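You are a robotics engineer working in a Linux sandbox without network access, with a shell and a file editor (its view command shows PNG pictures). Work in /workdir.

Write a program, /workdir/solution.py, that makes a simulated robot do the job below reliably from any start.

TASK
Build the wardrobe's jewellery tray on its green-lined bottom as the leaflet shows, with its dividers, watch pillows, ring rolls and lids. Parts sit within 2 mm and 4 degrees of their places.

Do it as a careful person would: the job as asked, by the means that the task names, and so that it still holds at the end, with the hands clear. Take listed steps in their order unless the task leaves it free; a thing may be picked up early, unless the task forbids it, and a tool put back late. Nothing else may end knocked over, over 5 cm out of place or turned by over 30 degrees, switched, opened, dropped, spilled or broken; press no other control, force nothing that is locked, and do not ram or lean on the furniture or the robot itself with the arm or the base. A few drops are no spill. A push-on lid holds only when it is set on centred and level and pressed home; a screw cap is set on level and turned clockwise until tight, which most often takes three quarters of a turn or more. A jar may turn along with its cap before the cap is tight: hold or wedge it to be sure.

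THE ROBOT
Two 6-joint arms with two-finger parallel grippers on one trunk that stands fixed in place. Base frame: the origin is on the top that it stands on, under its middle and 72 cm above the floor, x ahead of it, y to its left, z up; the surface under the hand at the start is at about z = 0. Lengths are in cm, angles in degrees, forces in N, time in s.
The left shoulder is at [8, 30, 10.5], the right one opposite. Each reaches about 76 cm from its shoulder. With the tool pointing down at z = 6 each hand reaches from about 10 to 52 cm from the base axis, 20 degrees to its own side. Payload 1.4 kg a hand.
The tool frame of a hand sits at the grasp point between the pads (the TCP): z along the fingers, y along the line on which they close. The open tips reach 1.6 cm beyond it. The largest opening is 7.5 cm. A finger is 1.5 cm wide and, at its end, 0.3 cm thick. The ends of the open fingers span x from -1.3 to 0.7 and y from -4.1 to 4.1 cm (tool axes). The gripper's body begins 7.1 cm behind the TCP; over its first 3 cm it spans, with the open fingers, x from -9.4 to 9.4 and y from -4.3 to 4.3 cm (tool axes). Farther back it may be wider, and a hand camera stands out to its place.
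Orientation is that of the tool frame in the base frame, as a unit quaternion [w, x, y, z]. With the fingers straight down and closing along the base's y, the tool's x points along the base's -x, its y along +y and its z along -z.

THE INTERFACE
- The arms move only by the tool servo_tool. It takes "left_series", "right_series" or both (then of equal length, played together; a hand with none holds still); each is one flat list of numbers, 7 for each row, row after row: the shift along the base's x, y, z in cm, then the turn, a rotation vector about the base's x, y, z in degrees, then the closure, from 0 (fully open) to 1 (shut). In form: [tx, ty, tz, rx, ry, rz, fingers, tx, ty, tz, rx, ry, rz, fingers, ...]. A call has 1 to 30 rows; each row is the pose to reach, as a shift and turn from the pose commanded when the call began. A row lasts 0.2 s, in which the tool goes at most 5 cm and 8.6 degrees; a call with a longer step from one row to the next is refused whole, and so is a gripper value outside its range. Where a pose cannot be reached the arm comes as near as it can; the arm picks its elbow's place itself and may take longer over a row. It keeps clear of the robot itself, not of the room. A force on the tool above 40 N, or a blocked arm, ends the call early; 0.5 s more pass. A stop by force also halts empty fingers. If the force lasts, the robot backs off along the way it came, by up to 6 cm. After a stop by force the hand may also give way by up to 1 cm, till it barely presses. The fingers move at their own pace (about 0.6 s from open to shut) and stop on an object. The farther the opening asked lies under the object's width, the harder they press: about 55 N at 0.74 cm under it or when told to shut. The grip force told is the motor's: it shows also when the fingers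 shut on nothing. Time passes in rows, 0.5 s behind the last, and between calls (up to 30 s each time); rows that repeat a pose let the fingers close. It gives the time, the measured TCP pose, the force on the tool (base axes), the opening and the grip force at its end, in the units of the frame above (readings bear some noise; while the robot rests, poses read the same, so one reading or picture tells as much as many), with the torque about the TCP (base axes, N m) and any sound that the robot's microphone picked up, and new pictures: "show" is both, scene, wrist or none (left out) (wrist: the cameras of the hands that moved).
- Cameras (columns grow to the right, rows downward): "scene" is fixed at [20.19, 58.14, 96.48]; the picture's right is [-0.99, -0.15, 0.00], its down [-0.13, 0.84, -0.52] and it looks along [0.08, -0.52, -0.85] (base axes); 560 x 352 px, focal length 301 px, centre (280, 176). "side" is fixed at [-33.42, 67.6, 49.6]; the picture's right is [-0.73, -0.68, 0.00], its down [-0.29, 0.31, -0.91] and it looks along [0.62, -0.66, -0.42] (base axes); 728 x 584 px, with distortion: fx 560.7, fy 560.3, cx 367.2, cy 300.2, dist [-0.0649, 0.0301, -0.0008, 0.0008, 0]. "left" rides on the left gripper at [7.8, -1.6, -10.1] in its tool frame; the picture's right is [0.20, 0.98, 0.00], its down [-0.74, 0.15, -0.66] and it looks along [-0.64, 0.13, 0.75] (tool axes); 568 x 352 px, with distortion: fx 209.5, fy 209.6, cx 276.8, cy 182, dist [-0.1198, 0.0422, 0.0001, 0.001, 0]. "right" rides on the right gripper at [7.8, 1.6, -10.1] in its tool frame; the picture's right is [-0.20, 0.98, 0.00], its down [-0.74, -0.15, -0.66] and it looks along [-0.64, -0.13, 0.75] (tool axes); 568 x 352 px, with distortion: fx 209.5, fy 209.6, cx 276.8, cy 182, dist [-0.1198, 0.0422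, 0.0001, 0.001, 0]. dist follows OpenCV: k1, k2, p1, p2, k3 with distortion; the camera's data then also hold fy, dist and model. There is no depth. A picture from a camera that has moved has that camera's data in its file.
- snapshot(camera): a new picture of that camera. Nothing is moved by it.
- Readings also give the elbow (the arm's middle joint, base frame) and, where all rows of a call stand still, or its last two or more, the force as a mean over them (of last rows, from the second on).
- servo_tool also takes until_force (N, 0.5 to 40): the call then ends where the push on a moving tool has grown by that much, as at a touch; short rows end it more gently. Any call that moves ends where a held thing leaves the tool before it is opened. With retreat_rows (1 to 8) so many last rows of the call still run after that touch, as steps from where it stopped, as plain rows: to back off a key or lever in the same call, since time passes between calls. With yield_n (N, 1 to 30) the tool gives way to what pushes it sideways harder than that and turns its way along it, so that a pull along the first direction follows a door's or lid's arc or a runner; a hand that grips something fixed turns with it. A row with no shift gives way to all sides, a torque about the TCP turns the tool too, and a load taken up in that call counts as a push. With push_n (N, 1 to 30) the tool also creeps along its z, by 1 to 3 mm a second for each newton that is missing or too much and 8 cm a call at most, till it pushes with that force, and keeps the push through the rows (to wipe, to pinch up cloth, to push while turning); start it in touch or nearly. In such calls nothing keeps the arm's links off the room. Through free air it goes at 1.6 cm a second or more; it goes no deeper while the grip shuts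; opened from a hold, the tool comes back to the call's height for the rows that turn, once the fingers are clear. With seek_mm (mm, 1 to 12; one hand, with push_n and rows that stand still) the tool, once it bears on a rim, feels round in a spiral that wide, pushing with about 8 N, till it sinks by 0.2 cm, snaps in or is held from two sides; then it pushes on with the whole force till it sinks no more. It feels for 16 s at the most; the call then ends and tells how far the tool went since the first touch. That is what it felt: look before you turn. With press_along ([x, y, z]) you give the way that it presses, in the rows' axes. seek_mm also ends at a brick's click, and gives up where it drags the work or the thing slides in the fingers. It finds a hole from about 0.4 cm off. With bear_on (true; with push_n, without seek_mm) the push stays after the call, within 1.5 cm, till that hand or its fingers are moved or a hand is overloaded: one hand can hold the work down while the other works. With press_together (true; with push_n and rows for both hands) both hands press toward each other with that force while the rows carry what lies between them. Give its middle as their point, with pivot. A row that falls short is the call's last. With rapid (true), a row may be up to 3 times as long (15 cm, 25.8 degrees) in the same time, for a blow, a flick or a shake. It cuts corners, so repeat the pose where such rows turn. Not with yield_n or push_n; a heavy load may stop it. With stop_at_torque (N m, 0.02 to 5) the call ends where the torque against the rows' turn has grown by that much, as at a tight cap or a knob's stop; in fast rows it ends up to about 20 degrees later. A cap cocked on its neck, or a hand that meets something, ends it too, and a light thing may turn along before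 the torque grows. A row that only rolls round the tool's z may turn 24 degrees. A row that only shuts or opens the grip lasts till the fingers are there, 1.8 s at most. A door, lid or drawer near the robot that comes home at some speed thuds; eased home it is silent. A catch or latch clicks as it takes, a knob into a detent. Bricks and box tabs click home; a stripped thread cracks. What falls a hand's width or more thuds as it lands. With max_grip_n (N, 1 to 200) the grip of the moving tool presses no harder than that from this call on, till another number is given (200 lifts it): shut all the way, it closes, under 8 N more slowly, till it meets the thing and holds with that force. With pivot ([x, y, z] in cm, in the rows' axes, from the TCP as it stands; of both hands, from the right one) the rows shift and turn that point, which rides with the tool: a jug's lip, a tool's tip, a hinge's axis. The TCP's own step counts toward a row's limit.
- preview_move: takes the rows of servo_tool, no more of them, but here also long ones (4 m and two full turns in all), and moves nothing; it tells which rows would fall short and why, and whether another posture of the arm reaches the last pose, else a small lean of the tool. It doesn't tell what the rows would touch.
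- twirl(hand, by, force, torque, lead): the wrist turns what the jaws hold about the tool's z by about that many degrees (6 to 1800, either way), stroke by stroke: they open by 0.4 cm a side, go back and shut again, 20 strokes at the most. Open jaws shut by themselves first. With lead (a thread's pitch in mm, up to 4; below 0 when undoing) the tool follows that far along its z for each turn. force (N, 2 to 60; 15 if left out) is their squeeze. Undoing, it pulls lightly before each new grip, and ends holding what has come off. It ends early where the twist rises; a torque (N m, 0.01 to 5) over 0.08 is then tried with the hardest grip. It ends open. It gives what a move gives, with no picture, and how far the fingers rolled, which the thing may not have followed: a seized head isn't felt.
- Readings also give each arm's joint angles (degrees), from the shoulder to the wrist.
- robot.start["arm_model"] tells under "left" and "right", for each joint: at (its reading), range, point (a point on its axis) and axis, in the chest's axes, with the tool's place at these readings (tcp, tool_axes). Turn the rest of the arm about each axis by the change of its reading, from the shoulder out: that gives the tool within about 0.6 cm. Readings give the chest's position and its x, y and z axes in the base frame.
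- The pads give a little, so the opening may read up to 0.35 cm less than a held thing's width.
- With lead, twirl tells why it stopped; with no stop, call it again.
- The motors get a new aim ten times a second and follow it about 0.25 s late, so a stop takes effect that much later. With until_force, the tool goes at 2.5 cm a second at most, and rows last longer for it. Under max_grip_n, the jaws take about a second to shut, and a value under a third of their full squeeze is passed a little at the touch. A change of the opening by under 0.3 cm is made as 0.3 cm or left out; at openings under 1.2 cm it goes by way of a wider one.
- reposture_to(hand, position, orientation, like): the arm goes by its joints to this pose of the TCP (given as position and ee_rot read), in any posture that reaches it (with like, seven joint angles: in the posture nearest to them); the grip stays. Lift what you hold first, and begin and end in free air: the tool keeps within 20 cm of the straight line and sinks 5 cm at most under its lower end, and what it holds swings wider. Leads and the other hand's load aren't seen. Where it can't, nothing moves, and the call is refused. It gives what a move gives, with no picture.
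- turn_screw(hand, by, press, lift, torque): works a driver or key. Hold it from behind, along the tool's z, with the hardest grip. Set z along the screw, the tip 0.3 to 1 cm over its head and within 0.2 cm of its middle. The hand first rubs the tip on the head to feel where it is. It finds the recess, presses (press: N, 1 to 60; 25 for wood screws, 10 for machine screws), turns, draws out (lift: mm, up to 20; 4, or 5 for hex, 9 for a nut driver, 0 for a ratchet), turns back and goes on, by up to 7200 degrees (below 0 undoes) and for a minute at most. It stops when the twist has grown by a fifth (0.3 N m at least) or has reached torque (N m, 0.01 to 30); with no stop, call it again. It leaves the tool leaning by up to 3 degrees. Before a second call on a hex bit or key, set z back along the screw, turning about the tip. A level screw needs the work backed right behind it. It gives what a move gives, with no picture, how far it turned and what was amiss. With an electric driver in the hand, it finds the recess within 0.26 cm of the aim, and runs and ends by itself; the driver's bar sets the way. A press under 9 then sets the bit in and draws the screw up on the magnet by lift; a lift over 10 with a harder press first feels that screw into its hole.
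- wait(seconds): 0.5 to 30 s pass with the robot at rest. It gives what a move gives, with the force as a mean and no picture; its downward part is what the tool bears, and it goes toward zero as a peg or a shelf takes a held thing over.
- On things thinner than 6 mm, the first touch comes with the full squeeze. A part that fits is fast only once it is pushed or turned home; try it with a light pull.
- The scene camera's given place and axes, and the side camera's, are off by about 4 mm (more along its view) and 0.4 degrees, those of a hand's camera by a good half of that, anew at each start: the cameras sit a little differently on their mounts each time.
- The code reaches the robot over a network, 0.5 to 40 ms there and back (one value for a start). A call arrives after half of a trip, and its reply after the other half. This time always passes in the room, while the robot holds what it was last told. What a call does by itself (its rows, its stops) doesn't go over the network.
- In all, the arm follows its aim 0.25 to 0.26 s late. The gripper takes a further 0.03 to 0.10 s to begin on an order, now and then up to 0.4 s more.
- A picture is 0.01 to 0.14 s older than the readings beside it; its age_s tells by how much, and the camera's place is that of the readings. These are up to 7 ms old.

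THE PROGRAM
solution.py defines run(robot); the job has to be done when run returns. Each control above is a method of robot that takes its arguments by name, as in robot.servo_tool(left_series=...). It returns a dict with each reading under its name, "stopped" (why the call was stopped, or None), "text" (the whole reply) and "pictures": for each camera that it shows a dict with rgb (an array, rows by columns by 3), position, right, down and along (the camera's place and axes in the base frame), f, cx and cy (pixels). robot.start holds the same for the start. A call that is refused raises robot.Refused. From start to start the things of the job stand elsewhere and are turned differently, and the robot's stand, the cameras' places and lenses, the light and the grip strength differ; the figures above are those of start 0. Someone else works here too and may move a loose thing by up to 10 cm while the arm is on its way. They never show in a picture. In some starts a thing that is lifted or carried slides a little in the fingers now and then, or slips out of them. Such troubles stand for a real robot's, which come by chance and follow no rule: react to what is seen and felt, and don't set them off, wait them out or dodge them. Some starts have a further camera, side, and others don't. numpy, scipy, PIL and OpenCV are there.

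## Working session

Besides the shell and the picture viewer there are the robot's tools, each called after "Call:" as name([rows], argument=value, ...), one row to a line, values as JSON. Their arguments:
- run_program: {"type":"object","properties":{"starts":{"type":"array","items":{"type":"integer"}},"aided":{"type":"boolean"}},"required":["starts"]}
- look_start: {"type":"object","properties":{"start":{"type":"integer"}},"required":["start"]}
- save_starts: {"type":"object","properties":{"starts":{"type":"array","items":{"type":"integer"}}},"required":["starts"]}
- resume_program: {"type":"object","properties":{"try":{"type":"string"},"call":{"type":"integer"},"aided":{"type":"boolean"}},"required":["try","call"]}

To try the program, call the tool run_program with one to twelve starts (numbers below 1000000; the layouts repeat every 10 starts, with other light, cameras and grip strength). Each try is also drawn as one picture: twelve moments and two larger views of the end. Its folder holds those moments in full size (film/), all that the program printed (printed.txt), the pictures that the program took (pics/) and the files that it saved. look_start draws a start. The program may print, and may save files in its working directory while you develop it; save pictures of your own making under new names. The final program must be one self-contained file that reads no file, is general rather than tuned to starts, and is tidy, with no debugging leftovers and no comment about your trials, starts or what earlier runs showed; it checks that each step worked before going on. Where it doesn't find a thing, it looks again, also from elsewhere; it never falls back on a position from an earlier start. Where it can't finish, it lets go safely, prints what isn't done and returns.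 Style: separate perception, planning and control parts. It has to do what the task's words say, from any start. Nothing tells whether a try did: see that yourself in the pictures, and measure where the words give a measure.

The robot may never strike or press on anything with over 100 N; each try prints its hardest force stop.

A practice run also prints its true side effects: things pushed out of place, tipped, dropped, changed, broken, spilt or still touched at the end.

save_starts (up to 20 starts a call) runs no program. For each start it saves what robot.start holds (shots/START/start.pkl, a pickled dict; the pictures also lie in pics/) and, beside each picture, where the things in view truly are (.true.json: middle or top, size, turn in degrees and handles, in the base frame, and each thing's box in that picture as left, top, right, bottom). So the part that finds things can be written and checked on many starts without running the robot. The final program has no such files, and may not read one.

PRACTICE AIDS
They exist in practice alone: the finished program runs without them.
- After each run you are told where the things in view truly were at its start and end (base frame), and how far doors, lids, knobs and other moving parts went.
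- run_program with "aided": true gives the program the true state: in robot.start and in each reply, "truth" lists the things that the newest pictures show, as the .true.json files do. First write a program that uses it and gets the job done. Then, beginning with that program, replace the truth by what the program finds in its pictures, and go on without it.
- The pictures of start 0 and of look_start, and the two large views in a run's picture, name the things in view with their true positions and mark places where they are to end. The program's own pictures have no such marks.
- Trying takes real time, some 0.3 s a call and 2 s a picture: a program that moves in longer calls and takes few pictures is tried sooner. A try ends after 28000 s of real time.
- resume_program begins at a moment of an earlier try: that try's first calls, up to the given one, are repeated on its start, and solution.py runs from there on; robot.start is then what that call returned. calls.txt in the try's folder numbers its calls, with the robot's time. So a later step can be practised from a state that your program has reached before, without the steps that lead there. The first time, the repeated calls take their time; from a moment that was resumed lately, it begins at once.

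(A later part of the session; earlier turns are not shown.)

```bash
cd /workdir; cat src/70_job.py; cat dev/aid.py dev/hooks.py dev/run_full.py build.py
```

```text
# ======================================================================================
# Control: looking around
# ======================================================================================

# Points on the robot's left whose surroundings, with those on its right, cover the arms' reach.
LOOKOUTS = np.array([(14, 54, 0), (40, 42, 0), (42, 12, 0), (14, 12, 0)], float)


class Scout:
    """Moves the cameras about for the finder."""

    def __init__(self, robot, planner, arms):
        self.robot, self.planner, self.arms = robot, planner, arms
        self.tracker, self.finder = planner.tracker, Finder(planner.tracker)
        self.visited = []

    def fixed_views(self):
        for arm in self.arms.values():
            arm.park()
        return [snapshot(self.robot, self.tracker, camera)
                for camera in self.tracker.cameras if camera not in SIDES]

    def look(self, side, target, radius, lowest, unlike):
        self.arms[other_side(side)].park()
        self.arms[side].travel(self.planner.viewpoint(side, target, radius, lowest, unlike))
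        return self.arms[side].view()

    def tour(self, targets, radius, lowest):
        """A view of each point, by the nearer hand and from where it has not lately looked."""
        views = []
        for target in targets:
            views.append(self.look(SIDES[int(target[Y] < 0)], target, radius, lowest, self.visited))
            self.visited = self.visited[-11:] + [views[-1].pose[:3, 3]]
        return views

    def tour_of_table(self):
        targets = np.vstack([LOOKOUTS, LOOKOUTS * (1, -1, 1)])
        on_table = cell_values(ndimage.binary_dilation(self.finder.table, iterations=20), targets)
        return self.tour(targets[on_table], 12, 18)

    def survey(self):
        """Finds everything for the first time."""
        views = [self.tracker.view(*item) for item in self.robot.start['pictures'].items()]
        for arm in self.arms.values():
            arm.travel(np.r_[arm.hand.joints[0], RAISED[1:]])
        views += self.fixed_views()
        self.finder.glance(views)
        views += self.tour_of_table()
        self.finder.first_look(views)
        self.finder.take_stock(views, [AT_REST])
        self.finder.glance(views)
        if self.tracker.lost(*KIT, *HOLDERS):
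            self.finder.take_stock(views[-8:] + self.tour_of_table(), [AT_REST])

    def search(self, point):
        """Finds out what has changed around a point, and looks elsewhere for what is gone."""
        views = []
        for more in (lambda: self.tour([point * (1, 1, 0)] * 3, 11, 14) + self.fixed_views(),
                     self.tour_of_table):
            views += more()
            self.finder.sift(views, .5)
            if self.tracker.lost(*KIT, *HOLDERS):
                self.finder.take_stock(views, [AT_REST, TUMBLED])
            if not self.tracker.lost(*KIT):
                break


# ======================================================================================
# Control: the job
# ======================================================================================

MOST_STEPS, MOST_TROUBLES = 120, 25


class Builder:
    """Does, step by step, whatever brings the tray nearer to being done."""

    def __init__(self, robot):
        self.robot, self.tracker = robot, Tracker(robot.start)
        self.planner = Planner(self.tracker)
        self.arms = {side: Arm(robot, self.planner, side) for side in SIDES}
        self.scout = Scout(robot, self.planner, self.arms)
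        self.finder = self.scout.finder
        self.focus, self.troubles, self.setbacks, self.upset = self.tracker.tray, 0, 0, False

    def jobs(self):
        """The kinds and places that are still empty, in the leaflet's order."""
        return [(kind, place) for kind, places in PLACES.items() for place in places
                if not any(body.place is not None and norm((body.place - place)[:3, 3]) < .1
                           for body in self.tracker.all(kind))]

    def route(self, kind):
        places = [place for wanted, place in self.jobs() if wanted == kind]
        return Route(self.planner, self.finder.bare_table, kind, places)

    def confirm(self, arm, body, amounts):
        """Makes sure that a part is where it is thought to be. Tells whether it also lies the
        way round that it was thought to."""
        view = arm.view()
        if self.tracker.refit(view, body, amounts)[body].poor:
            if not body.parent:
                self.tracker.lose(body)
            raise Trouble(f'the {body.kind} is not where it was')
        return not (body.kind in BOARDS and body.parent is not self.tracker.tray
                    and self.finder.turn_right(body, [view]))

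    def reach_for(self, arm, body, grasp):
        """Brings the open fingers round a part, unless it proves to lie another way round."""
        arm.opening, self.focus = grasp.opening, body
        before = grasp.pose @ shift(z=-5 if body.is_held else -grasp.depth)
        arm.travel_over(body.pose @ before, () if body.is_held else (5, 3.5, 2, 1))
        if not self.confirm(arm, body, (.05, .4) if body.parent else (.4, 1.2)):
            return False
        for goal, tolerance in ((before, .4), (grasp.pose, .15)):
            for _ in range(3):
                arm.settle_at(body.pose @ goal)
                if not self.confirm(arm, body, (.02, .4)):
                    arm.withdraw(4)
                    return False
                if norm((inv(arm.hand.pose) @ body.pose @ goal)[:2, 3]) < tolerance:
                    break
        return True

    def take(self, side, body, grasp):
        arm = self.arms[side]
        self.arms[other_side(side)].park()
        if self.reach_for(arm, body, grasp):
            arm.close_on(body, grasp)
            arm.take_over(body)
            arm.lift()
            arm.check_hold()

    def stand(self, arm, spot):
        """Sets a held part down on the table."""
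        body = arm.load
        arm.travel_over(spot @ inv(body.value), (5, 3.5, 2.2))
        arm.check_hold()
        arm.settle_at(shift(z=.8) @ spot @ inv(body.value))
        arm.check_hold(.02)
        arm.ease_to(shift(z=-.4) @ spot @ inv(body.value), .3, 4, touching=True)
        arm.let_go(None, arm.grasp.opening - arm.grasp.width)
        feet = apply(inv(spot), spot[:3, 3] * (1, 1, 0) + grid((-2, 2), (-2, 2), (0,)))
        self.tracker.constrain(body, None, feet, Z, 0, .1)
        arm.withdraw(arm.grasp.depth + 1)
        self.confirm(arm, body, (.1, .5))

    def hand_over(self, giver, offer, grasp):
        body, taker = giver.load, self.arms[other_side(giver.side)]
        giver.travel_over(offer @ inv(body.value), ())
        giver.settle_at(giver.aim())
        giver.check_hold()
        if self.reach_for(taker, body, grasp):
            taker.close_on(body, grasp)
            taker.take_over(body)
            giver.grip(giver.grasp.opening)
            giver.withdraw(5)
            taker.check_hold()

    def put_aside(self, arm):
        """Sets a held part down wherever there is room."""
        body = arm.load
        spot = self.route(body.kind).spot(arm.side, body, arm.grasp._replace(pose=inv(body.value)), True)
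        self.stand(arm, arm.taken_from if spot is None else spot)

    def fit(self, arm, seat):
        """Fits a held part, and then looks from another side whether all sit in their places."""
        body, tracker = arm.load, self.tracker
        (BoardFitting if body.kind in BOARDS else BlockFitting)(arm, seat).run()
        view = self.scout.look(arm.side, (body.middle + tracker.tray.middle) / 2, 7, 12,
                               [tracker.cameras[arm.side].pose[:3, 3]])
        tracker.unsettle(tracker.tray, .05)
        support = tracker.refit(view, body, (0, .3, .8))
        for part, seen in support.items():
            if part.parent is tracker.tray and (seen.expected > 15 and seen.poor
                                                or seat_of(part.kind, part.value) is None):
                tracker.unsettle(part, .3)
                raise Trouble(f'a {part.kind} does not sit in its place')
        self.setbacks = 0

    def advance(self, arm, kind):
        """Brings a held part one step nearer to its place, or sets it down to take it anew."""
        body = arm.load
        self.arms[other_side(arm.side)].park()
        step = body.kind == kind and arm.setbacks < 2 and self.route(kind).next_step(
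            arm.side, body, arm.grasp._replace(pose=inv(body.value)))
        if not step:
            self.setbacks += 1
            self.put_aside(arm)
        elif step.action == STAND:
            self.stand(arm, step.pose)
        elif step.action == PASS:
            self.hand_over(arm, step.pose, step.grasp)
        else:
            self.fit(arm, step.pose)

    def pull_tray(self):
        """Pulls the tray by one of its walls to where the arms reach its empty places."""
        plan = plan_pull(self.planner, self.finder.table, self.jobs()) \
            or plan_pull(self.planner, self.finder.table, self.jobs()[:1])
        if not plan:
            raise Trouble('the tray is out of reach')
        side, wall, grasp, step = plan
        arm, tray = self.arms[side], self.tracker.tray
        self.arms[other_side(side)].park()
        self.reach_for(arm, wall, grasp)
        arm.close_on(wall, grasp)
        start, count = arm.aim(), 1 + int(norm(step) / 3)
        self.tracker.attach(tray, arm.hand, np.zeros(6))
        try:
            for share in np.linspace(0, 1, count + 1)[1:]:
                arm.ease_to(pose(share * step) @ start, .3, 3, touching=True)
                self.tracker.loosen(tray.slot, [.2, .2, .2, 1, 1, 1])
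                self.confirm(arm, wall, (.03, .3))
        finally:
            arm.let_go(None, 1.5)
        arm.withdraw(4)
        self.confirm(arm, wall, (.03, .3))

    def recover(self):
        """Gets the hands clear and finds out how things lie now."""
        point = self.focus.middle if self.focus.known else self.tracker.tray.middle
        for arm in sorted(self.arms.values(), key=lambda arm: arm.load is not None):
            arm.setbacks += 1
            arm.get_clear()
        self.scout.search(point)
        self.upset = False

    def step(self):
        kind = self.jobs()[0][0]
        loaded = [arm for arm in self.arms.values() if arm.load]
        loose = [body for body in self.tracker.all(kind) if body.place is None]
        if not self.tracker.tray.known or not (loaded or loose):
            raise Trouble(f'a {kind if self.tracker.tray.known else BOTTOM} is missing')
        if loaded:
            self.advance(loaded[0], kind)
        elif not self.route(kind).is_open():
            self.pull_tray()
        elif pick := self.route(kind).pick(loose, 2 * self.setbacks):
            self.take(*pick)
        else:
            raise Trouble(f'no {kind} is within reach')

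    def build(self):
        for _ in range(MOST_STEPS):
            try:
                if self.upset:
                    self.recover()
                self.tracker.note_places()
                if not self.jobs():
                    return
                self.step()
            except Exception as trouble:
                print(f'Trouble: {trouble}.')
                self.troubles, self.setbacks, self.upset = self.troubles + 1, self.setbacks + 1, True
                if self.troubles > MOST_TROUBLES:
                    return

    def clear_away(self):
        """Leaves the hands empty and out of the way."""
        for arm in self.arms.values():
            for action in (arm.get_clear, lambda: arm.load and self.put_aside(arm), arm.park):
                try:
                    action()
                except Exception as trouble:
                    print(f'Trouble: {trouble}.')


def run(robot):
    builder = Builder(robot)
    builder.scout.survey()
    builder.build()
    builder.clear_away()
    undone = [kind for kind, _ in builder.jobs()]
    print(f'Not in place: {", ".join(undone)}.' if undone else 'The tray is built.')
NAMES={'lined tray bottom':BOTTOM,'long tray wall':LONG_WALL,'short tray wall':SHORT_WALL,'long divider':LONG_DIVIDER,'short divider':SHORT_DIVIDER,'watch pillow':PILLOW,'ring roll':ROLL,'cell lid':LID,'long board holder':LONG_HOLDER,'short board holder':SHORT_HOLDER,'leaflet':LEAFLET}
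def true_pose(t):
    k=NAMES[t['name']]; T=flat(*t['centre'][:2],t['foot_top_z'][0],t['yaw'])
    if 'HOLDER' in k.upper(): T=T@turn(Z,90*('short' in k))
    return k,T
def draw(view,scale=2):
    im=cv2.resize(view.rgb.astype(np.uint8),None,fx=scale,fy=scale,interpolation=cv2.INTER_CUBIC)
    E=getattr(view,'edges',None)
    if E is not None:
        for u,m,w in zip(E.uv,E.met,E.worth):
            x,y=((u+.5)*scale).astype(int); k=1+(w>.5 and scale>1.2); im[y:y+k,x:x+k]=(0,255,255) if m>.3 else (255,0,255)
    return im[::-1,::-1] if view.camera in SIDES else im
def aided_bodies(tr,things,noise=0,rng=np.random.default_rng(0)):
    uniq={}
    for t in things:
        if not any(t['name']==u['name'] and norm(np.subtract(t['centre'],u['centre']))<1 for u in uniq.values()): uniq[len(uniq)]=t
    for t in uniq.values():
        k,T=true_pose(t); sp=np.array([.3,.3,.03,.3,.3,1.5])
        if t['tilt']>45: T=flat(*t['centre'][:2],.6,t['yaw'])@turn(X,90)@shift(z=-2.25)
        if k==BOTTOM: sp[2:5]=.2,.7,.7
        tr.put(tr.lost(k)[0],nudge(T,noise*rng.normal(size=6)*sp*[1,1,0,0,0,1]),sp)
    for kind,hk in ((LONG_DIVIDER,LONG_HOLDER),(SHORT_DIVIDER,SHORT_HOLDER)):
        if not any(b.kind==hk for b in tr.bodies):
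            a,b=[b for b in tr.bodies if b.kind==kind]; w=min([c for c in tr.bodies if c.kind==SHORT_WALL],key=lambda c:norm(c.middle-a.middle)) if kind==SHORT_DIVIDER else None
            if (a.middle[0]>b.middle[0]) if w is None else norm(w.middle-a.middle)>norm(w.middle-b.middle): a,b=b,a
            c=a.middle*1.5-b.middle*.5; tr.put(tr.lost(hk)[0],flat(c[0],c[1],0,heading(a.pose)),[.3,.3,.03,.3,.3,1.5])
class AnyTable:
    def holds(self,P): return ((P[...,0]>8)&(P[...,0]<60)&(np.abs(P[...,1])<55)&(norm(np.abs(P[...,:2])-(6,30),axis=-1)>11)).all(-1)
LEAF={0:(60.4,-24.9,-90),1:(63.5,-50,-93),2:(63.2,-22.4,-93),3:(56.8,-54.3,-94),4:(59.9,-10,-90),5:(59.4,-9.6,-92),6:(63,-2.5,-94),7:(61.3,-8,-84),8:(61,-11,-90),9:(56.3,-17.4,-93)}
TRAYS=[(25,-2),(32,-9),(32,13),(29,-23),(48,25),(32,22.5),(33,22.5),(41,27),(26,23),(29,20)]
def layout_of(things):
    c=[t for t in things if 'bottom' in t['name']][0]['centre'][:2]
    return int(np.argmin(norm(np.array(TRAYS)-c,axis=1)))
def with_leaflet(things):
    x,y,a=LEAF[layout_of(things)]
    return [t for t in things if t['name']!='leaflet']+[dict(name='leaflet',centre=[x,y,11.8],yaw=a,tilt=0,foot_top_z=[0,23])]
def survey_data(s):
    """tracker, planner, [(camera, picture, readings)]"""
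    st,out=pickle.load(open(glob.glob('/workdir/runs/*_start%d/survey.pkl'%s)[0],'rb')); tr=Tracker(st); pl=Planner(tr)
    mount={c:inv(read_pose(st,c))@camera_pose(st['pictures'][c]) for c in SIDES}
    def readings(Ts):
        r={}
        for c,T in Ts.items(): r.update({c+'_position':T[:3,3],c+'_ee_rot':np.roll(Rotation.from_matrix(T[:3,:3]).as_quat(),1),c+'_gripper_width':7.5})
        return r
    rest={c:tr.hands[c].chain.forward(RAISED+(-60 if c=='left' else 60,0,0,0,0,0)) for c in SIDES}
    shots=[(c,p,st) for c,p in st['pictures'].items()]
    for c,r in out:
        p=r['pictures'][c]; Ts=dict(rest)
        if c in SIDES: Ts[c]=camera_pose(p)@inv(mount[c])
        shots.append((c,p,readings(Ts)))
    things=st['truth']+[t for c,r in out for t in r['truth']]+truth(s%10)+truth(s%10+10)
    return tr,pl,shots,things

def body_error(b,things):
    best=(99,0,0)
    for t in things:
        if NAMES.get(t['name'])==b.kind:
            G=true_pose(t)[1]; per=360 if b.kind in (LONG_WALL,SHORT_WALL,LEAFLET) else 180
            best=min(best,(norm(np.array(t['centre'][:2])-b.middle[:2]),abs((heading(G)-heading(b.pose)+per/2)%per-per/2),b.middle[2]-t['centre'][2]))
    return best
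def short(kind): return kind[0]+kind.split()[-1][:2]

def survey_views(s,side=True):
    """tracker, views, true things"""
    f=glob.glob('/workdir/runs/*_start%d/survey2.pkl'%s)
    if f:
        st,raw,things=pickle.load(open(f[-1],'rb')); tr=Tracker(st); views=[]
        for c,p,stance in raw:
            if c=='side' and not side: continue
            tr.assume(stance); views.append(tr.view(c,p))
        things=things+truth(s%10)+truth(s%10+10)
    else:
        tr,pl,shots,things=survey_data(s); views=[]
        for c,p,r in shots:
            if c=='side' and not side: continue
            tr.follow(r); views.append(tr.view(c,p))
    return tr,views,with_leaflet(things)

# ---- development hooks
import pickle, time, os, sys, traceback
np.set_printoptions(linewidth=200,precision=2,suppress=True)
DEV=SimpleNamespace(calls=0,t=0,log=open('log.txt','w',buffering=1),views=0,t0=time.time(),truth=None,rec=[],last=None,builder=None)
def note(*a):
    print('[%d|%d|%.0f]'%(DEV.calls,DEV.views,DEV.t),*[(' '.join('%.2f'%v for v in x.ravel()) if isinstance(x,np.ndarray) else '%.2f'%x if isinstance(x,float) else x) for x in a],file=DEV.log)
class Spy:
    def __init__(s,r): s.r=r; s.start=r.start; s.Refused=r.Refused
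    def __getattr__(s,n):
        f=getattr(s.r,n)
        def g(**k):
            DEV.calls+=1; rep=f(**k); DEV.t=rep.get('t',DEV.t)
            if 't' in rep and 'left_position' in rep: DEV.last=rep
            if rep.get('truth'): DEV.truth=rep['truth']
            if rep.get('stopped') or any(w in rep['text'] for w in ('out of reach','thud','sound','heard')): note('REPLY',rep.get('stopped'),'|',*[l[:160] for l in rep['text'].split('\n') if any(w in l for w in ('out of reach','thud','sound','heard'))])
            return rep
        return g
def wrap(cls,name,before=None,after=None):
    f=getattr(cls,name)
    def g(s,*a,**k):
        if before: before(s,*a,**k)
        r=f(s,*a,**k)
        if after: after(s,r,*a,**k)
        return r
    setattr(cls,name,g)
def truth_error(b):
    c=[(norm(np.array(t['centre'])-b.middle),t) for t in DEV.truth or [] if NAMES.get(t['name'])==b.kind]
    if not c: return '-'
    d,t=min(c,key=lambda x:x[0]); return 'T(%.1f %.1f %.1f tilt %s)'%(*(np.array(t['centre'])-b.middle),t['tilt'])
def viewed(tr,view,camera,picture):
    DEV.views+=1; view.number=DEV.views; view.raw=camera,picture,view.stance
wrap(Tracker,'view',after=viewed)
def save_view(view):
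    os.makedirs('v',exist_ok=True); im=np.ascontiguousarray(draw(view,1.5)[...,::-1])
    cv2.putText(im,'%d c%d %s'%(view.number,DEV.calls,view.camera),(30,20),0,.6,(0,255,255),2); cv2.imwrite('v/%03d.jpg'%view.number,im,[1,80])
def observed(tr,sup,view):
    DEV.rec.append(sup); save_view(view)
wrap(Tracker,'observe',after=observed)
def refitting(tr,view,body,amounts): DEV.rec=[]; DEV.was=body.value
def refitted(tr,sup,view,body,amounts):
    d=difference(body.value,DEV.was)
    note('  view',view.camera,short(body.kind),'H' if body.is_held else '',*['%d/%.2f,%d/%.2f'%s[body] for s in DEV.rec],'moved %.2f %.1f'%(norm(d[:3]),norm(d[3:])),truth_error(body),'|',*['%s%.1f'%(short(b.kind),s.share) for b,s in sup.items() if s.expected>12 and b is not body and s.share<.6])
wrap(Tracker,'refit',refitting,refitted)
class P(pickle.Pickler):
    def persistent_id(s,o):
        if isinstance(o,Spy): return 'robot'
        if isinstance(o,Shape): return next((k for k,v in SHAPES.items() if v is o),None)
        if isinstance(o,type) and globals().get(o.__name__) is o and o.__module__==Tracker.__module__: return 'class:'+o.__name__
class U(pickle.Unpickler):
    def persistent_load(s,k): return DEV.robot if k=='robot' else globals()[k[6:]] if k.startswith('class:') else SHAPES[k]
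def dump(name,thing):
    os.makedirs('cp',exist_ok=True)
    with open('cp/%s.pkl'%name,'wb') as f: P(f).dump(thing)
def checkpoint(b):
    dump('%04d'%DEV.calls,(b,DEV.calls,DEV.views)); note('CHECKPOINT %.0fs'%(time.time()-DEV.t0))
def restore(path):
    b,DEV.calls,DEV.views=U(open(path,'rb')).load(); return b
def show_truth(b):
    tray=b.tracker.tray
    for t in DEV.truth or []:
        c=np.array(t['centre']); k=NAMES.get(t['name'])
        if k in KIT and norm(c-tray.middle)<16: note('   true',k,apply(inv(tray.pose),c),'yaw %.1f'%((t['yaw']-heading(tray.pose)+45)%90-45),'tilt',t['tilt'])
def stock(tr): return ['%s%s(%.0f,%.0f,%.1f)%s'%('' if b.known else 'LOST:',short(b.kind),*b.middle,'' if is_upright(b.pose) else '~') for b in tr.stock if b.place is None]
wrap(Builder,'step',checkpoint)
wrap(Builder,'recover',lambda s:(checkpoint(s),note('RECOVER')),lambda s,r:note('FOUND',*stock(s.tracker)))
wrap(Scout,'survey',after=lambda s,r:note('FOUND',*stock(s.tracker)))
wrap(Builder,'take',lambda s,side,body,g:note('TAKE',body.kind,side,body.middle,g.use,'tilt %d'%np.degrees(np.arccos(-(body.pose@g.pose)[2,2])),'at',g.pose[:3,3]))
wrap(Builder,'stand',lambda s,arm,spot:note('STAND',spot[:3,3],heading(spot)))
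wrap(Builder,'hand_over',lambda s,arm,offer,g:note('PASS',offer[:3,3],g.use))
wrap(Builder,'pull_tray',lambda s:note('PULL',s.tracker.tray.middle),lambda s,r:note('PULLED',s.tracker.tray.middle,heading(s.tracker.tray.pose)))
wrap(Arm,'close_on',after=lambda s,r,b,g:note('  gripped',s.hand.opening))
for _n in ('start_near_end','start_far_end','push_home'): wrap(BoardFitting,_n,after=lambda s,r,k,_n=_n:note(' ',_n,k,s.depths(),'ok' if r else 'AGAIN'))
wrap(BlockFitting,'lower',after=lambda s,r,k:note('  lower',k,s.height(),'ok' if r else 'AGAIN'))
wrap(Fitting,'finish',lambda s:note('  RELEASE',s.body.kind,difference(inv(s.tracker.tray.pose)@s.body.pose,s.seat)))
def placed(s,r,arm,seat):
    note('PLACED',*['%s %.2f %s;'%(short(b.kind),norm(difference(b.value,b.place if b.place is not None else seat)[:3]),seat_error(b)) for b in s.tracker.bodies if b.parent is s.tracker.tray][-14:])
def seat_error(b):
    """true error of the part nearest to b, in the true tray frame"""
    tr=[t for t in DEV.truth or [] if NAMES.get(t['name'])==BOTTOM]; c=[(norm(np.array(t['centre'])-b.middle),i,t) for i,t in enumerate(DEV.truth or []) if NAMES.get(t['name'])==b.kind]
    if not tr or not c: return '?'
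    t=min(c)[2]; T=flat(*tr[0]['centre'][:2],tr[0]['centre'][2]-.9,tr[0]['yaw']); p=apply(inv(T),t['centre'])
    e=min((p-apply(P,b.shape.middle) for P in PLACES[b.kind]),key=norm)
    return 'ok' if norm(e)<.22 and t['tilt']<3 else 'E(%.1f %.1f %.1f tilt %s)'%(*e,t['tilt'])
wrap(Builder,'fit',after=placed)
wrap(Trouble,'__init__',lambda s,*a:note('TROUBLE',*a))
def guarded(cls,name):
    f=getattr(cls,name)
    def g(s,*a):
        try: return f(s,*a)
        except Trouble: raise
        except Exception: note('CRASH',traceback.format_exc()[-1200:]); raise
    setattr(cls,name,g)
guarded(Builder,'step'); guarded(Builder,'recover')
wrap(Finder,'sift',lambda s,views,least:dump('search%04d_%d'%(DEV.calls,len(views)),(s,[v.raw for v in views],DEV.truth)) if not os.path.exists('cp/search%04d_%d.pkl'%(DEV.calls,len(views))) else 0,lambda s,r,views,least:note('  sift',len(views),*['%s%s%.2f/%d'%('' if b.known else 'LOST:',short(b.kind),b.support.share,b.support.expected) for b in s.tracker.stock if hasattr(b,'support') and (not b.known or b.support.share<.7 and b.support.expected>5)]))
def led(s,r,poses,touching=True):
    if VERBOSE: note('    lead',len(poses),'T' if touching else '','dq',s.hand.joints-s.posture(),'q',*s.hand.joints.round().astype(int),'F',*np.round(DEV.last[s.side+'_wrist_force']).astype(int),'w',s.hand.opening)
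wrap(Arm,'lead',after=led)
VERBOSE=True; MOST_TROUBLES=5; MOST_STEPS=60
def run(robot):
    DEV.robot=robot=Spy(robot)
    try:
        if RESUME: b=restore(RESUME)
        else: b=Builder(robot); b.scout.survey()
        b.build(); b.clear_away()
        undone=[k for k,_ in b.jobs()]; print('undone',undone,'troubles',b.troubles); note('UNDONE',*undone)
    except Exception: note('CRASH',traceback.format_exc()[-1200:]); print('CRASH')
    note('END %.0fs'%(time.time()-DEV.t0))
import sys,glob; sys.path.insert(0,'/workdir')
src=''.join(open(f).read() for f in sorted(glob.glob('/workdir/src/[0-9]*.py')))
if len(sys.argv)>1:
    from tools import truth
    keep=('name','centre','yaw','tilt','foot_top_z')
    src+='\nALLTRUE=%r\n'%{s:[{k:t[k] for k in keep} for t in truth(s)+truth(s+10)] for s in range(10)}
    src+='RESUME=%r\n'%(sys.argv[2] if len(sys.argv)>2 else None)
    src+=open('/workdir/dev/aid.py').read()+open('/workdir/dev/hooks.py').read()+open('/workdir/dev/%s.py'%sys.argv[1]).read()
compile(src,'solution.py','exec'); open('/workdir/solution.py','w').write(src)
```

```bash
cd /workdir; cat dev/t22.py dev/t25.py dev/t26.py dev/lib.py dev/ed.py dev/v.py; python build.py run_full; ls runs/015_start54 runs/015_start54/v | head -40
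```

```text
exec(open('/workdir/dev/lib.py').read())
import os
lose=Tracker.lose
def lost(tr,b):
    if hasattr(b,'support'): print('     lose',short(b.kind),'(%.1f,%d,z%.1f)'%body_error(b,things),'%d/%.2f,%d/%.2f'%b.support)
    lose(tr,b)
Tracker.lose=lost
for s in map(int,sys.argv[1:]):
    tr,views,things=survey_views(s,'NOSIDE' not in os.environ); t0=time.time()
    F=Finder(tr); F.first_look(views); F.take_stock(views,[AT_REST]); F.glance(views)
    def err(b):
        e=body_error(b,things); return '' if e[0]<.9 and (e[1]<3 or not is_upright(b.pose) and e[1]>177) and abs(e[2])<.4 or e[0]==99 or 0 else '(%.1f,%d,z%.1f)'%e
    print(s,'side' in tr.cameras,'%.0fs'%(time.time()-t0),*['%s%s %s %s'%('' if b.known else 'LOST:',short(b.kind),'%d/%.2f,%d/%.2f'%b.support if b.known else '',err(b) if b.known else '') for b in tr.stock if 'ALL' in os.environ or not b.known or err(b) or b.kind in PLACES and b.support.share<.72],flush=True)
    if 'PIC' in os.environ: sheet([draw(v,1) for v in views if v.camera!='side'],3,'/workdir/tmp/a%d.png'%s)
exec(open('/workdir/dev/lib.py').read())
import inspect,os
src=open('/workdir/src/40_finder.py').read(); src=src[src.index('def find_leaflet'):src.index('@cache')]
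exec(src.replace("    best = poses[score.argmax()]","    best = poses[score.argmax()]; far=norm(poses[:,:2,3]-best[:2,3],axis=1)>9; print(' best %.2f/%.2f'%(score.max(),max(score[far],default=0)),'(%.1f,%d,z%.1f)'%body_error(SimpleNamespace(kind=LEAFLET,pose=best,middle=best[:3,3]),things),np.array([cell_values(c,apply(best,p)).mean() for c,p in clues]))"))
for s in map(int,sys.argv[1:]):
    tr,views,things=survey_views(s,0)
    F=Finder(tr); print(s); F.first_look(views)
exec(open('/workdir/dev/lib.py').read())
ims=[]
for s in map(int,sys.argv[1:]):
    tr,views,things=survey_views(s,0)
    x,y,a=LEAF[s%10]; T=flat(x,y,0,a)
    for v in views:
        im=v.rgb.copy(); n=0
        for k,(px,z,w) in enumerate(LEAFLET_PRINT+LEAFLET_BLANK):
            P=apply(T,grid(px+w*np.linspace(-.45,.45,6),z*.837-11.75+np.arange(-1,2),[z])); uv=v.project(P)[0][v.shows(P)]; n+=len(uv)
            for u in uv.astype(int): im[u[1]:u[1]+2,u[0]:u[0]+2]=(255,0,255) if k<3 else (0,255,255)
        if n>40: ims.append(im[::-1,::-1] if v.camera in SIDES else im)
sheet(ims,3,'/workdir/tmp/a.png',1)
import sys,pickle,time,glob; sys.path[:0]=['/workdir','/workdir/dev']
from tools import *
for f in sorted(glob.glob('/workdir/src/[0-9]*.py')): exec(compile(open(f).read(),f,'exec'))
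np.set_printoptions(linewidth=200,precision=2,suppress=True)
exec(open('/workdir/dev/aid.py').read())
def sub(f,a,b,n=1):
    f=f if '/' in f else __import__('glob').glob('/workdir/src/%s*'%f)[0]
    s=open(f).read(); assert a in s,(f,a); open(f,'w').write(s.replace(a,b) if n==0 else s.replace(a,b,n))
def span(f,a,z,b):
    """replace from marker a up to (not including) marker z"""
    f=f if '/' in f else __import__('glob').glob('/workdir/src/%s*'%f)[0]
    s=open(f).read(); i=s.index(a); j=s.index(z,i+1) if z else len(s); open(f,'w').write(s[:i]+b+s[j:])
import sys,glob,cv2,numpy as np
d=sorted(glob.glob('/workdir/runs/*'))[-1] if sys.argv[1]=='-' else glob.glob('/workdir/runs/%s*'%sys.argv[1])[0]
ims=[cv2.imread('%s/v/%03d.jpg'%(d,int(k))) for k in sys.argv[2:]]
h,w=max(i.shape[0] for i in ims),max(i.shape[1] for i in ims); cols=1 if len(ims)==1 else 2
S=np.zeros(((len(ims)+cols-1)//cols*h,cols*w,3),np.uint8)
for k,i in enumerate(ims): S[k//cols*h:k//cols*h+i.shape[0],k%cols*w:k%cols*w+i.shape[1]]=i
cv2.imwrite('/workdir/tmp/a.png',S)
runs/015_start54:
calls.txt
film
film.png
log.txt
pics
printed.txt
solution.py
survey2.pklls: cannot access 'runs/015_start54/v': No such file or directory
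```

Call:
run_program(starts=[60,61,62,63,65], aided=true)

```text
start 60: the program ran to its end; ended at 1093 s after 452 calls; force stops 0; side effects: none; picture: runs/016_start60/film.png
truly, at the start (base frame, cm): lined tray bottom middle [24.9, -1.6, 1.2], turned -160.0 degrees; long tray wall middle [22.2, 34.3, 3.2], turned -83.0 degrees; short tray wall middle [27.6, -24.2, 3.2], turned -179.0 degrees; long divider middle [31.1, 35.4, 2.7], turned -83.0 degrees; short divider middle [27.7, -33.2, 2.7], turned 1.0 degrees; watch pillow middle [55.3, 31.2, 1.9], turned -100.0 degrees; ring roll middle [29.1, -53.5, 1.6], turned -97.0 degrees; cell lid middle [42.7, -24.0, 1.3], turned -95.0 degrees; long tray wall middle [26.6, 34.9, 3.2], turned 97.0 degrees; short tray wall middle [27.6, -28.7, 3.2], turned 1.0 degrees; long divider middle [35.6, 36.0, 2.7], turned -83.0 degrees; short divider middle [27.7, -37.7, 2.7], turned 1.0 degrees; watch pillow middle [53.1, 7.4, 1.9], turned 46.0 degrees; ring roll middle [34.7, -51.8, 1.6], turned -85.0 degrees; cell lid middle [41.3, -45.9, 1.3], turned 100.0 degrees; long board holder middle [28.9, 35.1, 1.1], turned -83.0 degrees
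truly, at the end (base frame, cm): lined tray bottom middle [24.8, -1.6, 1.2], turned -160.0 degrees; long tray wall middle [21.7, 6.8, 3.5], turned -160.0 degrees; short tray wall middle [13.2, -5.9, 3.5], turned -70.0 degrees; long divider middle [25.8, -4.3, 3.0], turned -160.0 degrees; short divider middle [20.9, -3.0, 3.0], turned 110.0 degrees; watch pillow middle [17.1, -4.5, 3.1], turned 20.0 degrees; ring roll middle [25.2, -2.8, 2.8], turned 20.0 degrees; cell lid middle [26.8, -7.0, 5.5], turned -159.0 degrees; long tray wall middle [27.9, -9.9, 3.5], turned 20.0 degrees; short tray wall middle [36.4, 2.8, 3.5], turned 110.0 degrees; long divider middle [23.8, 1.2, 3.0], turned -160.0 degrees; short divider middle [28.8, -0.1, 3.0], turned 110.0 degrees; watch pillow middle [32.6, 1.3, 3.1], turned 20.0 degrees; ring roll middle [24.4, -0.3, 2.8], turned 21.0 degrees; cell lid middle [22.7, 3.9, 5.5], turned -160.0 degrees; long board holder middle [28.7, 35.1, 1.1], turned -83.0 degrees
Trouble: a ring roll does not sit in its place.
Trouble: a watch pillow does not sit in its place.
Trouble: a ring roll does not sit in its place.
undone [] troubles 3

start 61: the program ran to its end; ended at 1037 s after 425 calls; force stops 0; side effects: none; picture: runs/016_start61/film.png
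truly, at the start (base frame, cm): lined tray bottom middle [32.5, -9.0, 1.2], turned -176.0 degrees; long tray wall middle [24.7, 20.0, 3.2], turned -97.0 degrees; short tray wall middle [30.7, -38.5, 3.2], turned 177.0 degrees; long divider middle [33.6, 18.9, 2.7], turned -97.0 degrees; short divider middle [30.3, -47.5, 2.7], turned -3.0 degrees; watch pillow middle [59.2, 19.2, 1.9], turned 81.0 degrees; ring roll middle [12.1, -47.8, 1.6], turned -161.0 degrees; cell lid middle [45.0, -41.1, 1.3], turned -83.0 degrees; long tray wall middle [12.0, 5.3, 2.3], turned 72.0 degrees; short tray wall middle [30.5, -43.0, 3.2], turned -3.0 degrees; long divider middle [38.1, 18.3, 2.7], turned -97.0 degrees; short divider middle [30.1, -52.0, 2.7], turned -3.0 degrees; watch pillow middle [57.3, 7.8, 1.9], turned -148.0 degrees; ring roll middle [13.1, -59.1, 1.6], turned -105.0 degrees; cell lid middle [25.4, -68.8, 1.3], turned 177.0 degrees; long board holder middle [31.4, 19.1, 1.1], turned -97.0 degrees
truly, at the end (base frame, cm): lined tray bottom middle [32.5, -9.0, 1.2], turned -176.0 degrees; long tray wall middle [31.8, -0.1, 3.5], turned -176.0 degrees; short tray wall middle [20.1, -9.9, 3.5], turned -86.0 degrees; long divider middle [32.3, -6.1, 3.0], turned 4.0 degrees; short divider middle [28.3, -9.3, 3.0], turned 94.0 degrees; watch pillow middle [5.4, 10.9, 1.9], turned 135.0 degrees; ring roll middle [32.3, -7.7, 2.8], turned 4.0 degrees; cell lid middle [45.0, -41.1, 1.3], turned -83.0 degrees; long tray wall middle [33.1, -17.9, 3.5], turned 4.0 degrees; short tray wall middle [44.9, -8.1, 3.5], turned 94.0 degrees; long divider middle [32.7, -11.9, 3.0], turned -176.0 degrees; short divider middle [36.7, -8.7, 3.0], turned 94.0 degrees; watch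 pillow middle [24.3, -9.7, 3.1], turned -175.0 degrees; ring roll middle [32.7, -10.2, 2.8], turned 4.0 degrees; cell lid middle [25.4, -68.8, 1.3], turned 177.0 degrees; short board holder middle [30.4, -45.1, 1.1], turned -93.0 degrees
Trouble: the right arm was stopped: stopped in row 9 (right hand): the held thing left the tool; the commanded pose is now the measured one.
Trouble: a long wall does not sit in its place.
Trouble: a ring roll does not sit in its place.
Trouble: a ring roll does not sit in its place.
Trouble: the right arm was stopped: out of reach.
Trouble: the right arm was stopped: out of reach.
Trouble: the right arm was stopped: out of reach.
undone ['watch pillow', 'lid', 'lid'] troubles 6

start 62: the program ran to its end; ended at 1063 s after 427 calls; force stops 0; side effects: jewel pillow1 is still touched; picture: runs/016_start62/film.png
truly, at the start (base frame, cm): lined tray bottom middle [31.7, 13.2, 1.2], turned -93.0 degrees; long tray wall middle [15.1, 46.5, 2.3], turned -77.0 degrees; short tray wall middle [26.5, -7.1, 3.2], turned 180.0 degrees; long divider middle [36.6, 50.1, 2.7], turned -89.0 degrees; short divider middle [26.5, -16.1, 2.7], turned 0.0 degrees; watch pillow middle [62.9, 34.3, 1.9], turned 74.0 degrees; ring roll middle [12.5, 10.3, 1.6], turned -11.0 degrees; cell lid middle [55.6, 21.5, 1.3], turned -67.0 degrees; long tray wall middle [32.1, 50.0, 3.2], turned 91.0 degrees; short tray wall middle [26.5, -11.6, 3.2], turned 0.0 degrees; long divider middle [41.1, 50.2, 2.7], turned -89.0 degrees; short divider middle [26.5, -20.6, 2.7], turned 0.0 degrees; watch pillow middle [47.8, 32.7, 1.9], turned -19.0 degrees; ring roll middle [20.8, -29.8, 1.6], turned -95.0 degrees; cell lid middle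 [57.0, 9.9, 1.3], turned 91.0 degrees; long board holder middle [34.4, 50.0, 1.1], turned -89.0 degrees
truly, at the end (base frame, cm): lined tray bottom middle [31.7, 13.2, 1.2], turned -93.0 degrees; long tray wall middle [40.6, 12.6, 3.5], turned 87.0 degrees; short tray wall middle [32.4, 25.6, 3.5], turned 177.0 degrees; long divider middle [28.8, 13.3, 3.0], turned 86.0 degrees; short divider middle [31.9, 17.3, 3.0], turned 177.0 degrees; watch pillow middle [18.6, 50.9, 21.5], turned -109.0 degrees; ring roll middle [30.4, 13.2, 2.8], turned -94.0 degrees; cell lid middle [55.6, 21.5, 1.3], turned -67.0 degrees; long tray wall middle [22.8, 13.7, 3.5], turned -93.0 degrees; short tray wall middle [30.9, 0.8, 3.5], turned -3.0 degrees; long divider middle [34.6, 13.0, 3.0], turned 86.0 degrees; short divider middle [31.4, 9.0, 3.0], turned -3.0 degrees; watch pillow middle [32.2, 21.4, 3.1], turned 86.0 degrees; ring roll middle [33.1, 13.1, 5.0], turned -94.0 degrees; cell lid middle [57.0, 9.9, 1.3], turned 91.0 degrees; long board holder middle [34.3, 50.0, 1.1], turned -88.0 degrees
truly, parts that move: brown sample box right back ear turns from 90 (shut) to 0 (open) degrees: 0 at the start, 0 to 0 on the way, 0 at the end; brown sample box right lid wing turns from 90 (shut) to 0 (open) degrees: 0 at the start, 0 to 0 on the way, 0 at the end
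Trouble: the ring roll is not where it was.
Trouble: the left arm was stopped: out of reach.
Trouble: the left arm was stopped: out of reach.
Trouble: the left arm was stopped: out of reach.
Trouble: the left arm was stopped: out of reach.
Trouble: the left arm was stopped: out of reach.
Trouble: the left arm was stopped: out of reach.
undone ['ring roll', 'watch pillow', 'lid', 'lid'] troubles 6

start 63: the program ran to its end; ended at 1206 s after 513 calls; force stops 0; side effects: none; picture: runs/016_start63/film.png
truly, at the start (base frame, cm): lined tray bottom middle [28.9, -22.8, 1.2], turned -91.0 degrees; long tray wall middle [55.6, 9.7, 2.3], turned -87.0 degrees; short tray wall middle [22.4, -45.0, 3.2], turned -171.0 degrees; long divider middle [19.7, 9.1, 2.7], turned -102.0 degrees; short divider middle [23.8, -53.9, 2.7], turned 9.0 degrees; watch pillow middle [41.3, 14.2, 1.9], turned 116.0 degrees; ring roll middle [3.1, -48.2, 1.6], turned -49.0 degrees; cell lid middle [47.7, -25.2, 1.3], turned 75.0 degrees; long tray wall middle [15.3, 10.1, 3.2], turned 78.0 degrees; short tray wall middle [23.1, -49.5, 3.2], turned 9.0 degrees; long divider middle [24.1, 8.2, 2.7], turned -102.0 degrees; short divider middle [24.5, -58.3, 2.7], turned 9.0 degrees; watch pillow middle [4.6, -10.7, 1.9], turned 170.0 degrees; ring roll middle [24.2, -71.1, 1.6], turned -33.0 degrees; cell lid middle [37.6, -45.4, 1.3], turned -86.0 degrees; short board holder middle [23.5, -51.7, 1.1], turned -81.0 degrees
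truly, at the end (base frame, cm): lined tray bottom middle [28.9, -22.8, 1.2], turned -91.0 degrees; long tray wall middle [20.0, -22.6, 3.5], turned -91.0 degrees; short tray wall middle [29.1, -10.4, 3.5], turned 179.0 degrees; long divider middle [31.8, -22.8, 3.0], turned -91.0 degrees; short divider middle [29.0, -18.6, 3.0], turned -1.0 degrees; watch pillow middle [29.1, -14.5, 3.1], turned 89.0 degrees; ring roll middle [30.2, -22.7, 2.8], turned 89.0 degrees; cell lid middle [23.2, -22.7, 5.5], turned 89.0 degrees; long tray wall middle [37.8, -22.9, 3.5], turned 89.0 degrees; short tray wall middle [28.7, -35.2, 3.5], turned -1.0 degrees; long divider middle [26.0, -22.7, 3.0], turned -91.0 degrees; short divider middle [28.8, -27.0, 3.0], turned -1.0 degrees; watch pillow middle [28.8, -30.9, 3.1], turned -91.0 degrees; ring roll middle [27.7, -22.7, 2.8], turned 89.0 degrees; cell lid middle [34.7, -22.8, 5.5], turned -91.0 degrees; short board holder middle [23.4, -51.5, 1.1], turned -81.0 degrees
Trouble: the watch pillow is not where it was.
Trouble: there is no clear way for the right arm.
Trouble: there is no clear way for the right arm.
Trouble: there is no clear way for the right arm.
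Trouble: a short divider does not sit in its place.
undone [] troubles 5

start 65: the program ran to its end; ended at 366 s after 95 calls; force stops 0; side effects: none; picture: runs/016_start65/film.png
truly, at the start (base frame, cm): lined tray bottom middle [31.9, 22.5, 1.2], turned -91.0 degrees; long tray wall middle [22.3, 54.4, 3.2], turned -87.0 degrees; short tray wall middle [36.0, -2.6, 3.2], turned 154.0 degrees; long divider middle [31.2, 54.9, 2.7], turned -87.0 degrees; short divider middle [32.0, -10.7, 2.7], turned -26.0 degrees; watch pillow middle [56.2, 55.5, 1.9], turned -123.0 degrees; ring roll middle [16.1, 16.5, 1.6], turned -71.0 degrees; cell lid middle [54.0, 25.8, 1.3], turned 145.0 degrees; long tray wall middle [5.8, 53.2, 2.3], turned 45.0 degrees; short tray wall middle [34.0, -6.6, 3.2], turned -26.0 degrees; long divider middle [35.7, 55.1, 2.7], turned -87.0 degrees; short divider middle [30.1, -14.7, 2.7], turned -26.0 degrees; watch pillow middle [53.5, 35.9, 1.9], turned -76.0 degrees; ring roll middle [21.2, -26.4, 1.6], turned 171.0 degrees; cell lid middle [41.5, -28.6, 1.3], turned 71.0 degrees; short board holder middle [33.0, -8.6, 1.1], turned -116.0 degrees
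truly, at the end (base frame, cm): lined tray bottom middle [31.9, 22.5, 1.2], turned -91.0 degrees; long tray wall middle [22.3, 54.4, 3.2], turned -87.0 degrees; short tray wall middle [36.0, -2.6, 3.2], turned 154.0 degrees; long divider middle [31.2, 54.9, 2.7], turned -87.0 degrees; short divider middle [32.0, -10.7, 2.7], turned -26.0 degrees; watch pillow middle [56.2, 55.5, 1.9], turned -123.0 degrees; ring roll middle [16.1, 16.5, 1.6], turned -71.0 degrees; cell lid middle [54.0, 25.8, 1.3], turned 145.0 degrees; long tray wall middle [5.8, 53.2, 2.3], turned 45.0 degrees; short tray wall middle [34.0, -6.6, 3.2], turned -26.0 degrees; long divider middle [35.7, 55.1, 2.7], turned -87.0 degrees; short divider middle [30.1, -14.7, 2.7], turned -26.0 degrees; watch pillow middle [53.5, 35.9, 1.9], turned -76.0 degrees; ring roll middle [21.2, -26.4, 1.6], turned 171.0 degrees; cell lid middle [41.5, -28.6, 1.3], turned 71.0 degrees; long board holder middle [29.0, 54.7, 1.1], turned -87.0 degrees
truly, parts that move: brown sample box right lid wing turns from 90 (shut) to 0 (open) degrees: 0 at the start, 0 to 0 on the way, 0 at the end
Trouble: a bottom is missing.
Trouble: a bottom is missing.
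Trouble: there is no clear way for the left arm.
Trouble: there is no clear way for the left arm.
Trouble: there is no clear way for the left arm.
Trouble: a bottom is missing.
undone ['long wall', 'long wall', 'short wall', 'short wall', 'long divider', 'long divider', 'short divider', 'short divider', 'ring roll', 'ring roll', 'watch pillow', 'watch pillow', 'lid', 'lid'] troubles 6
```

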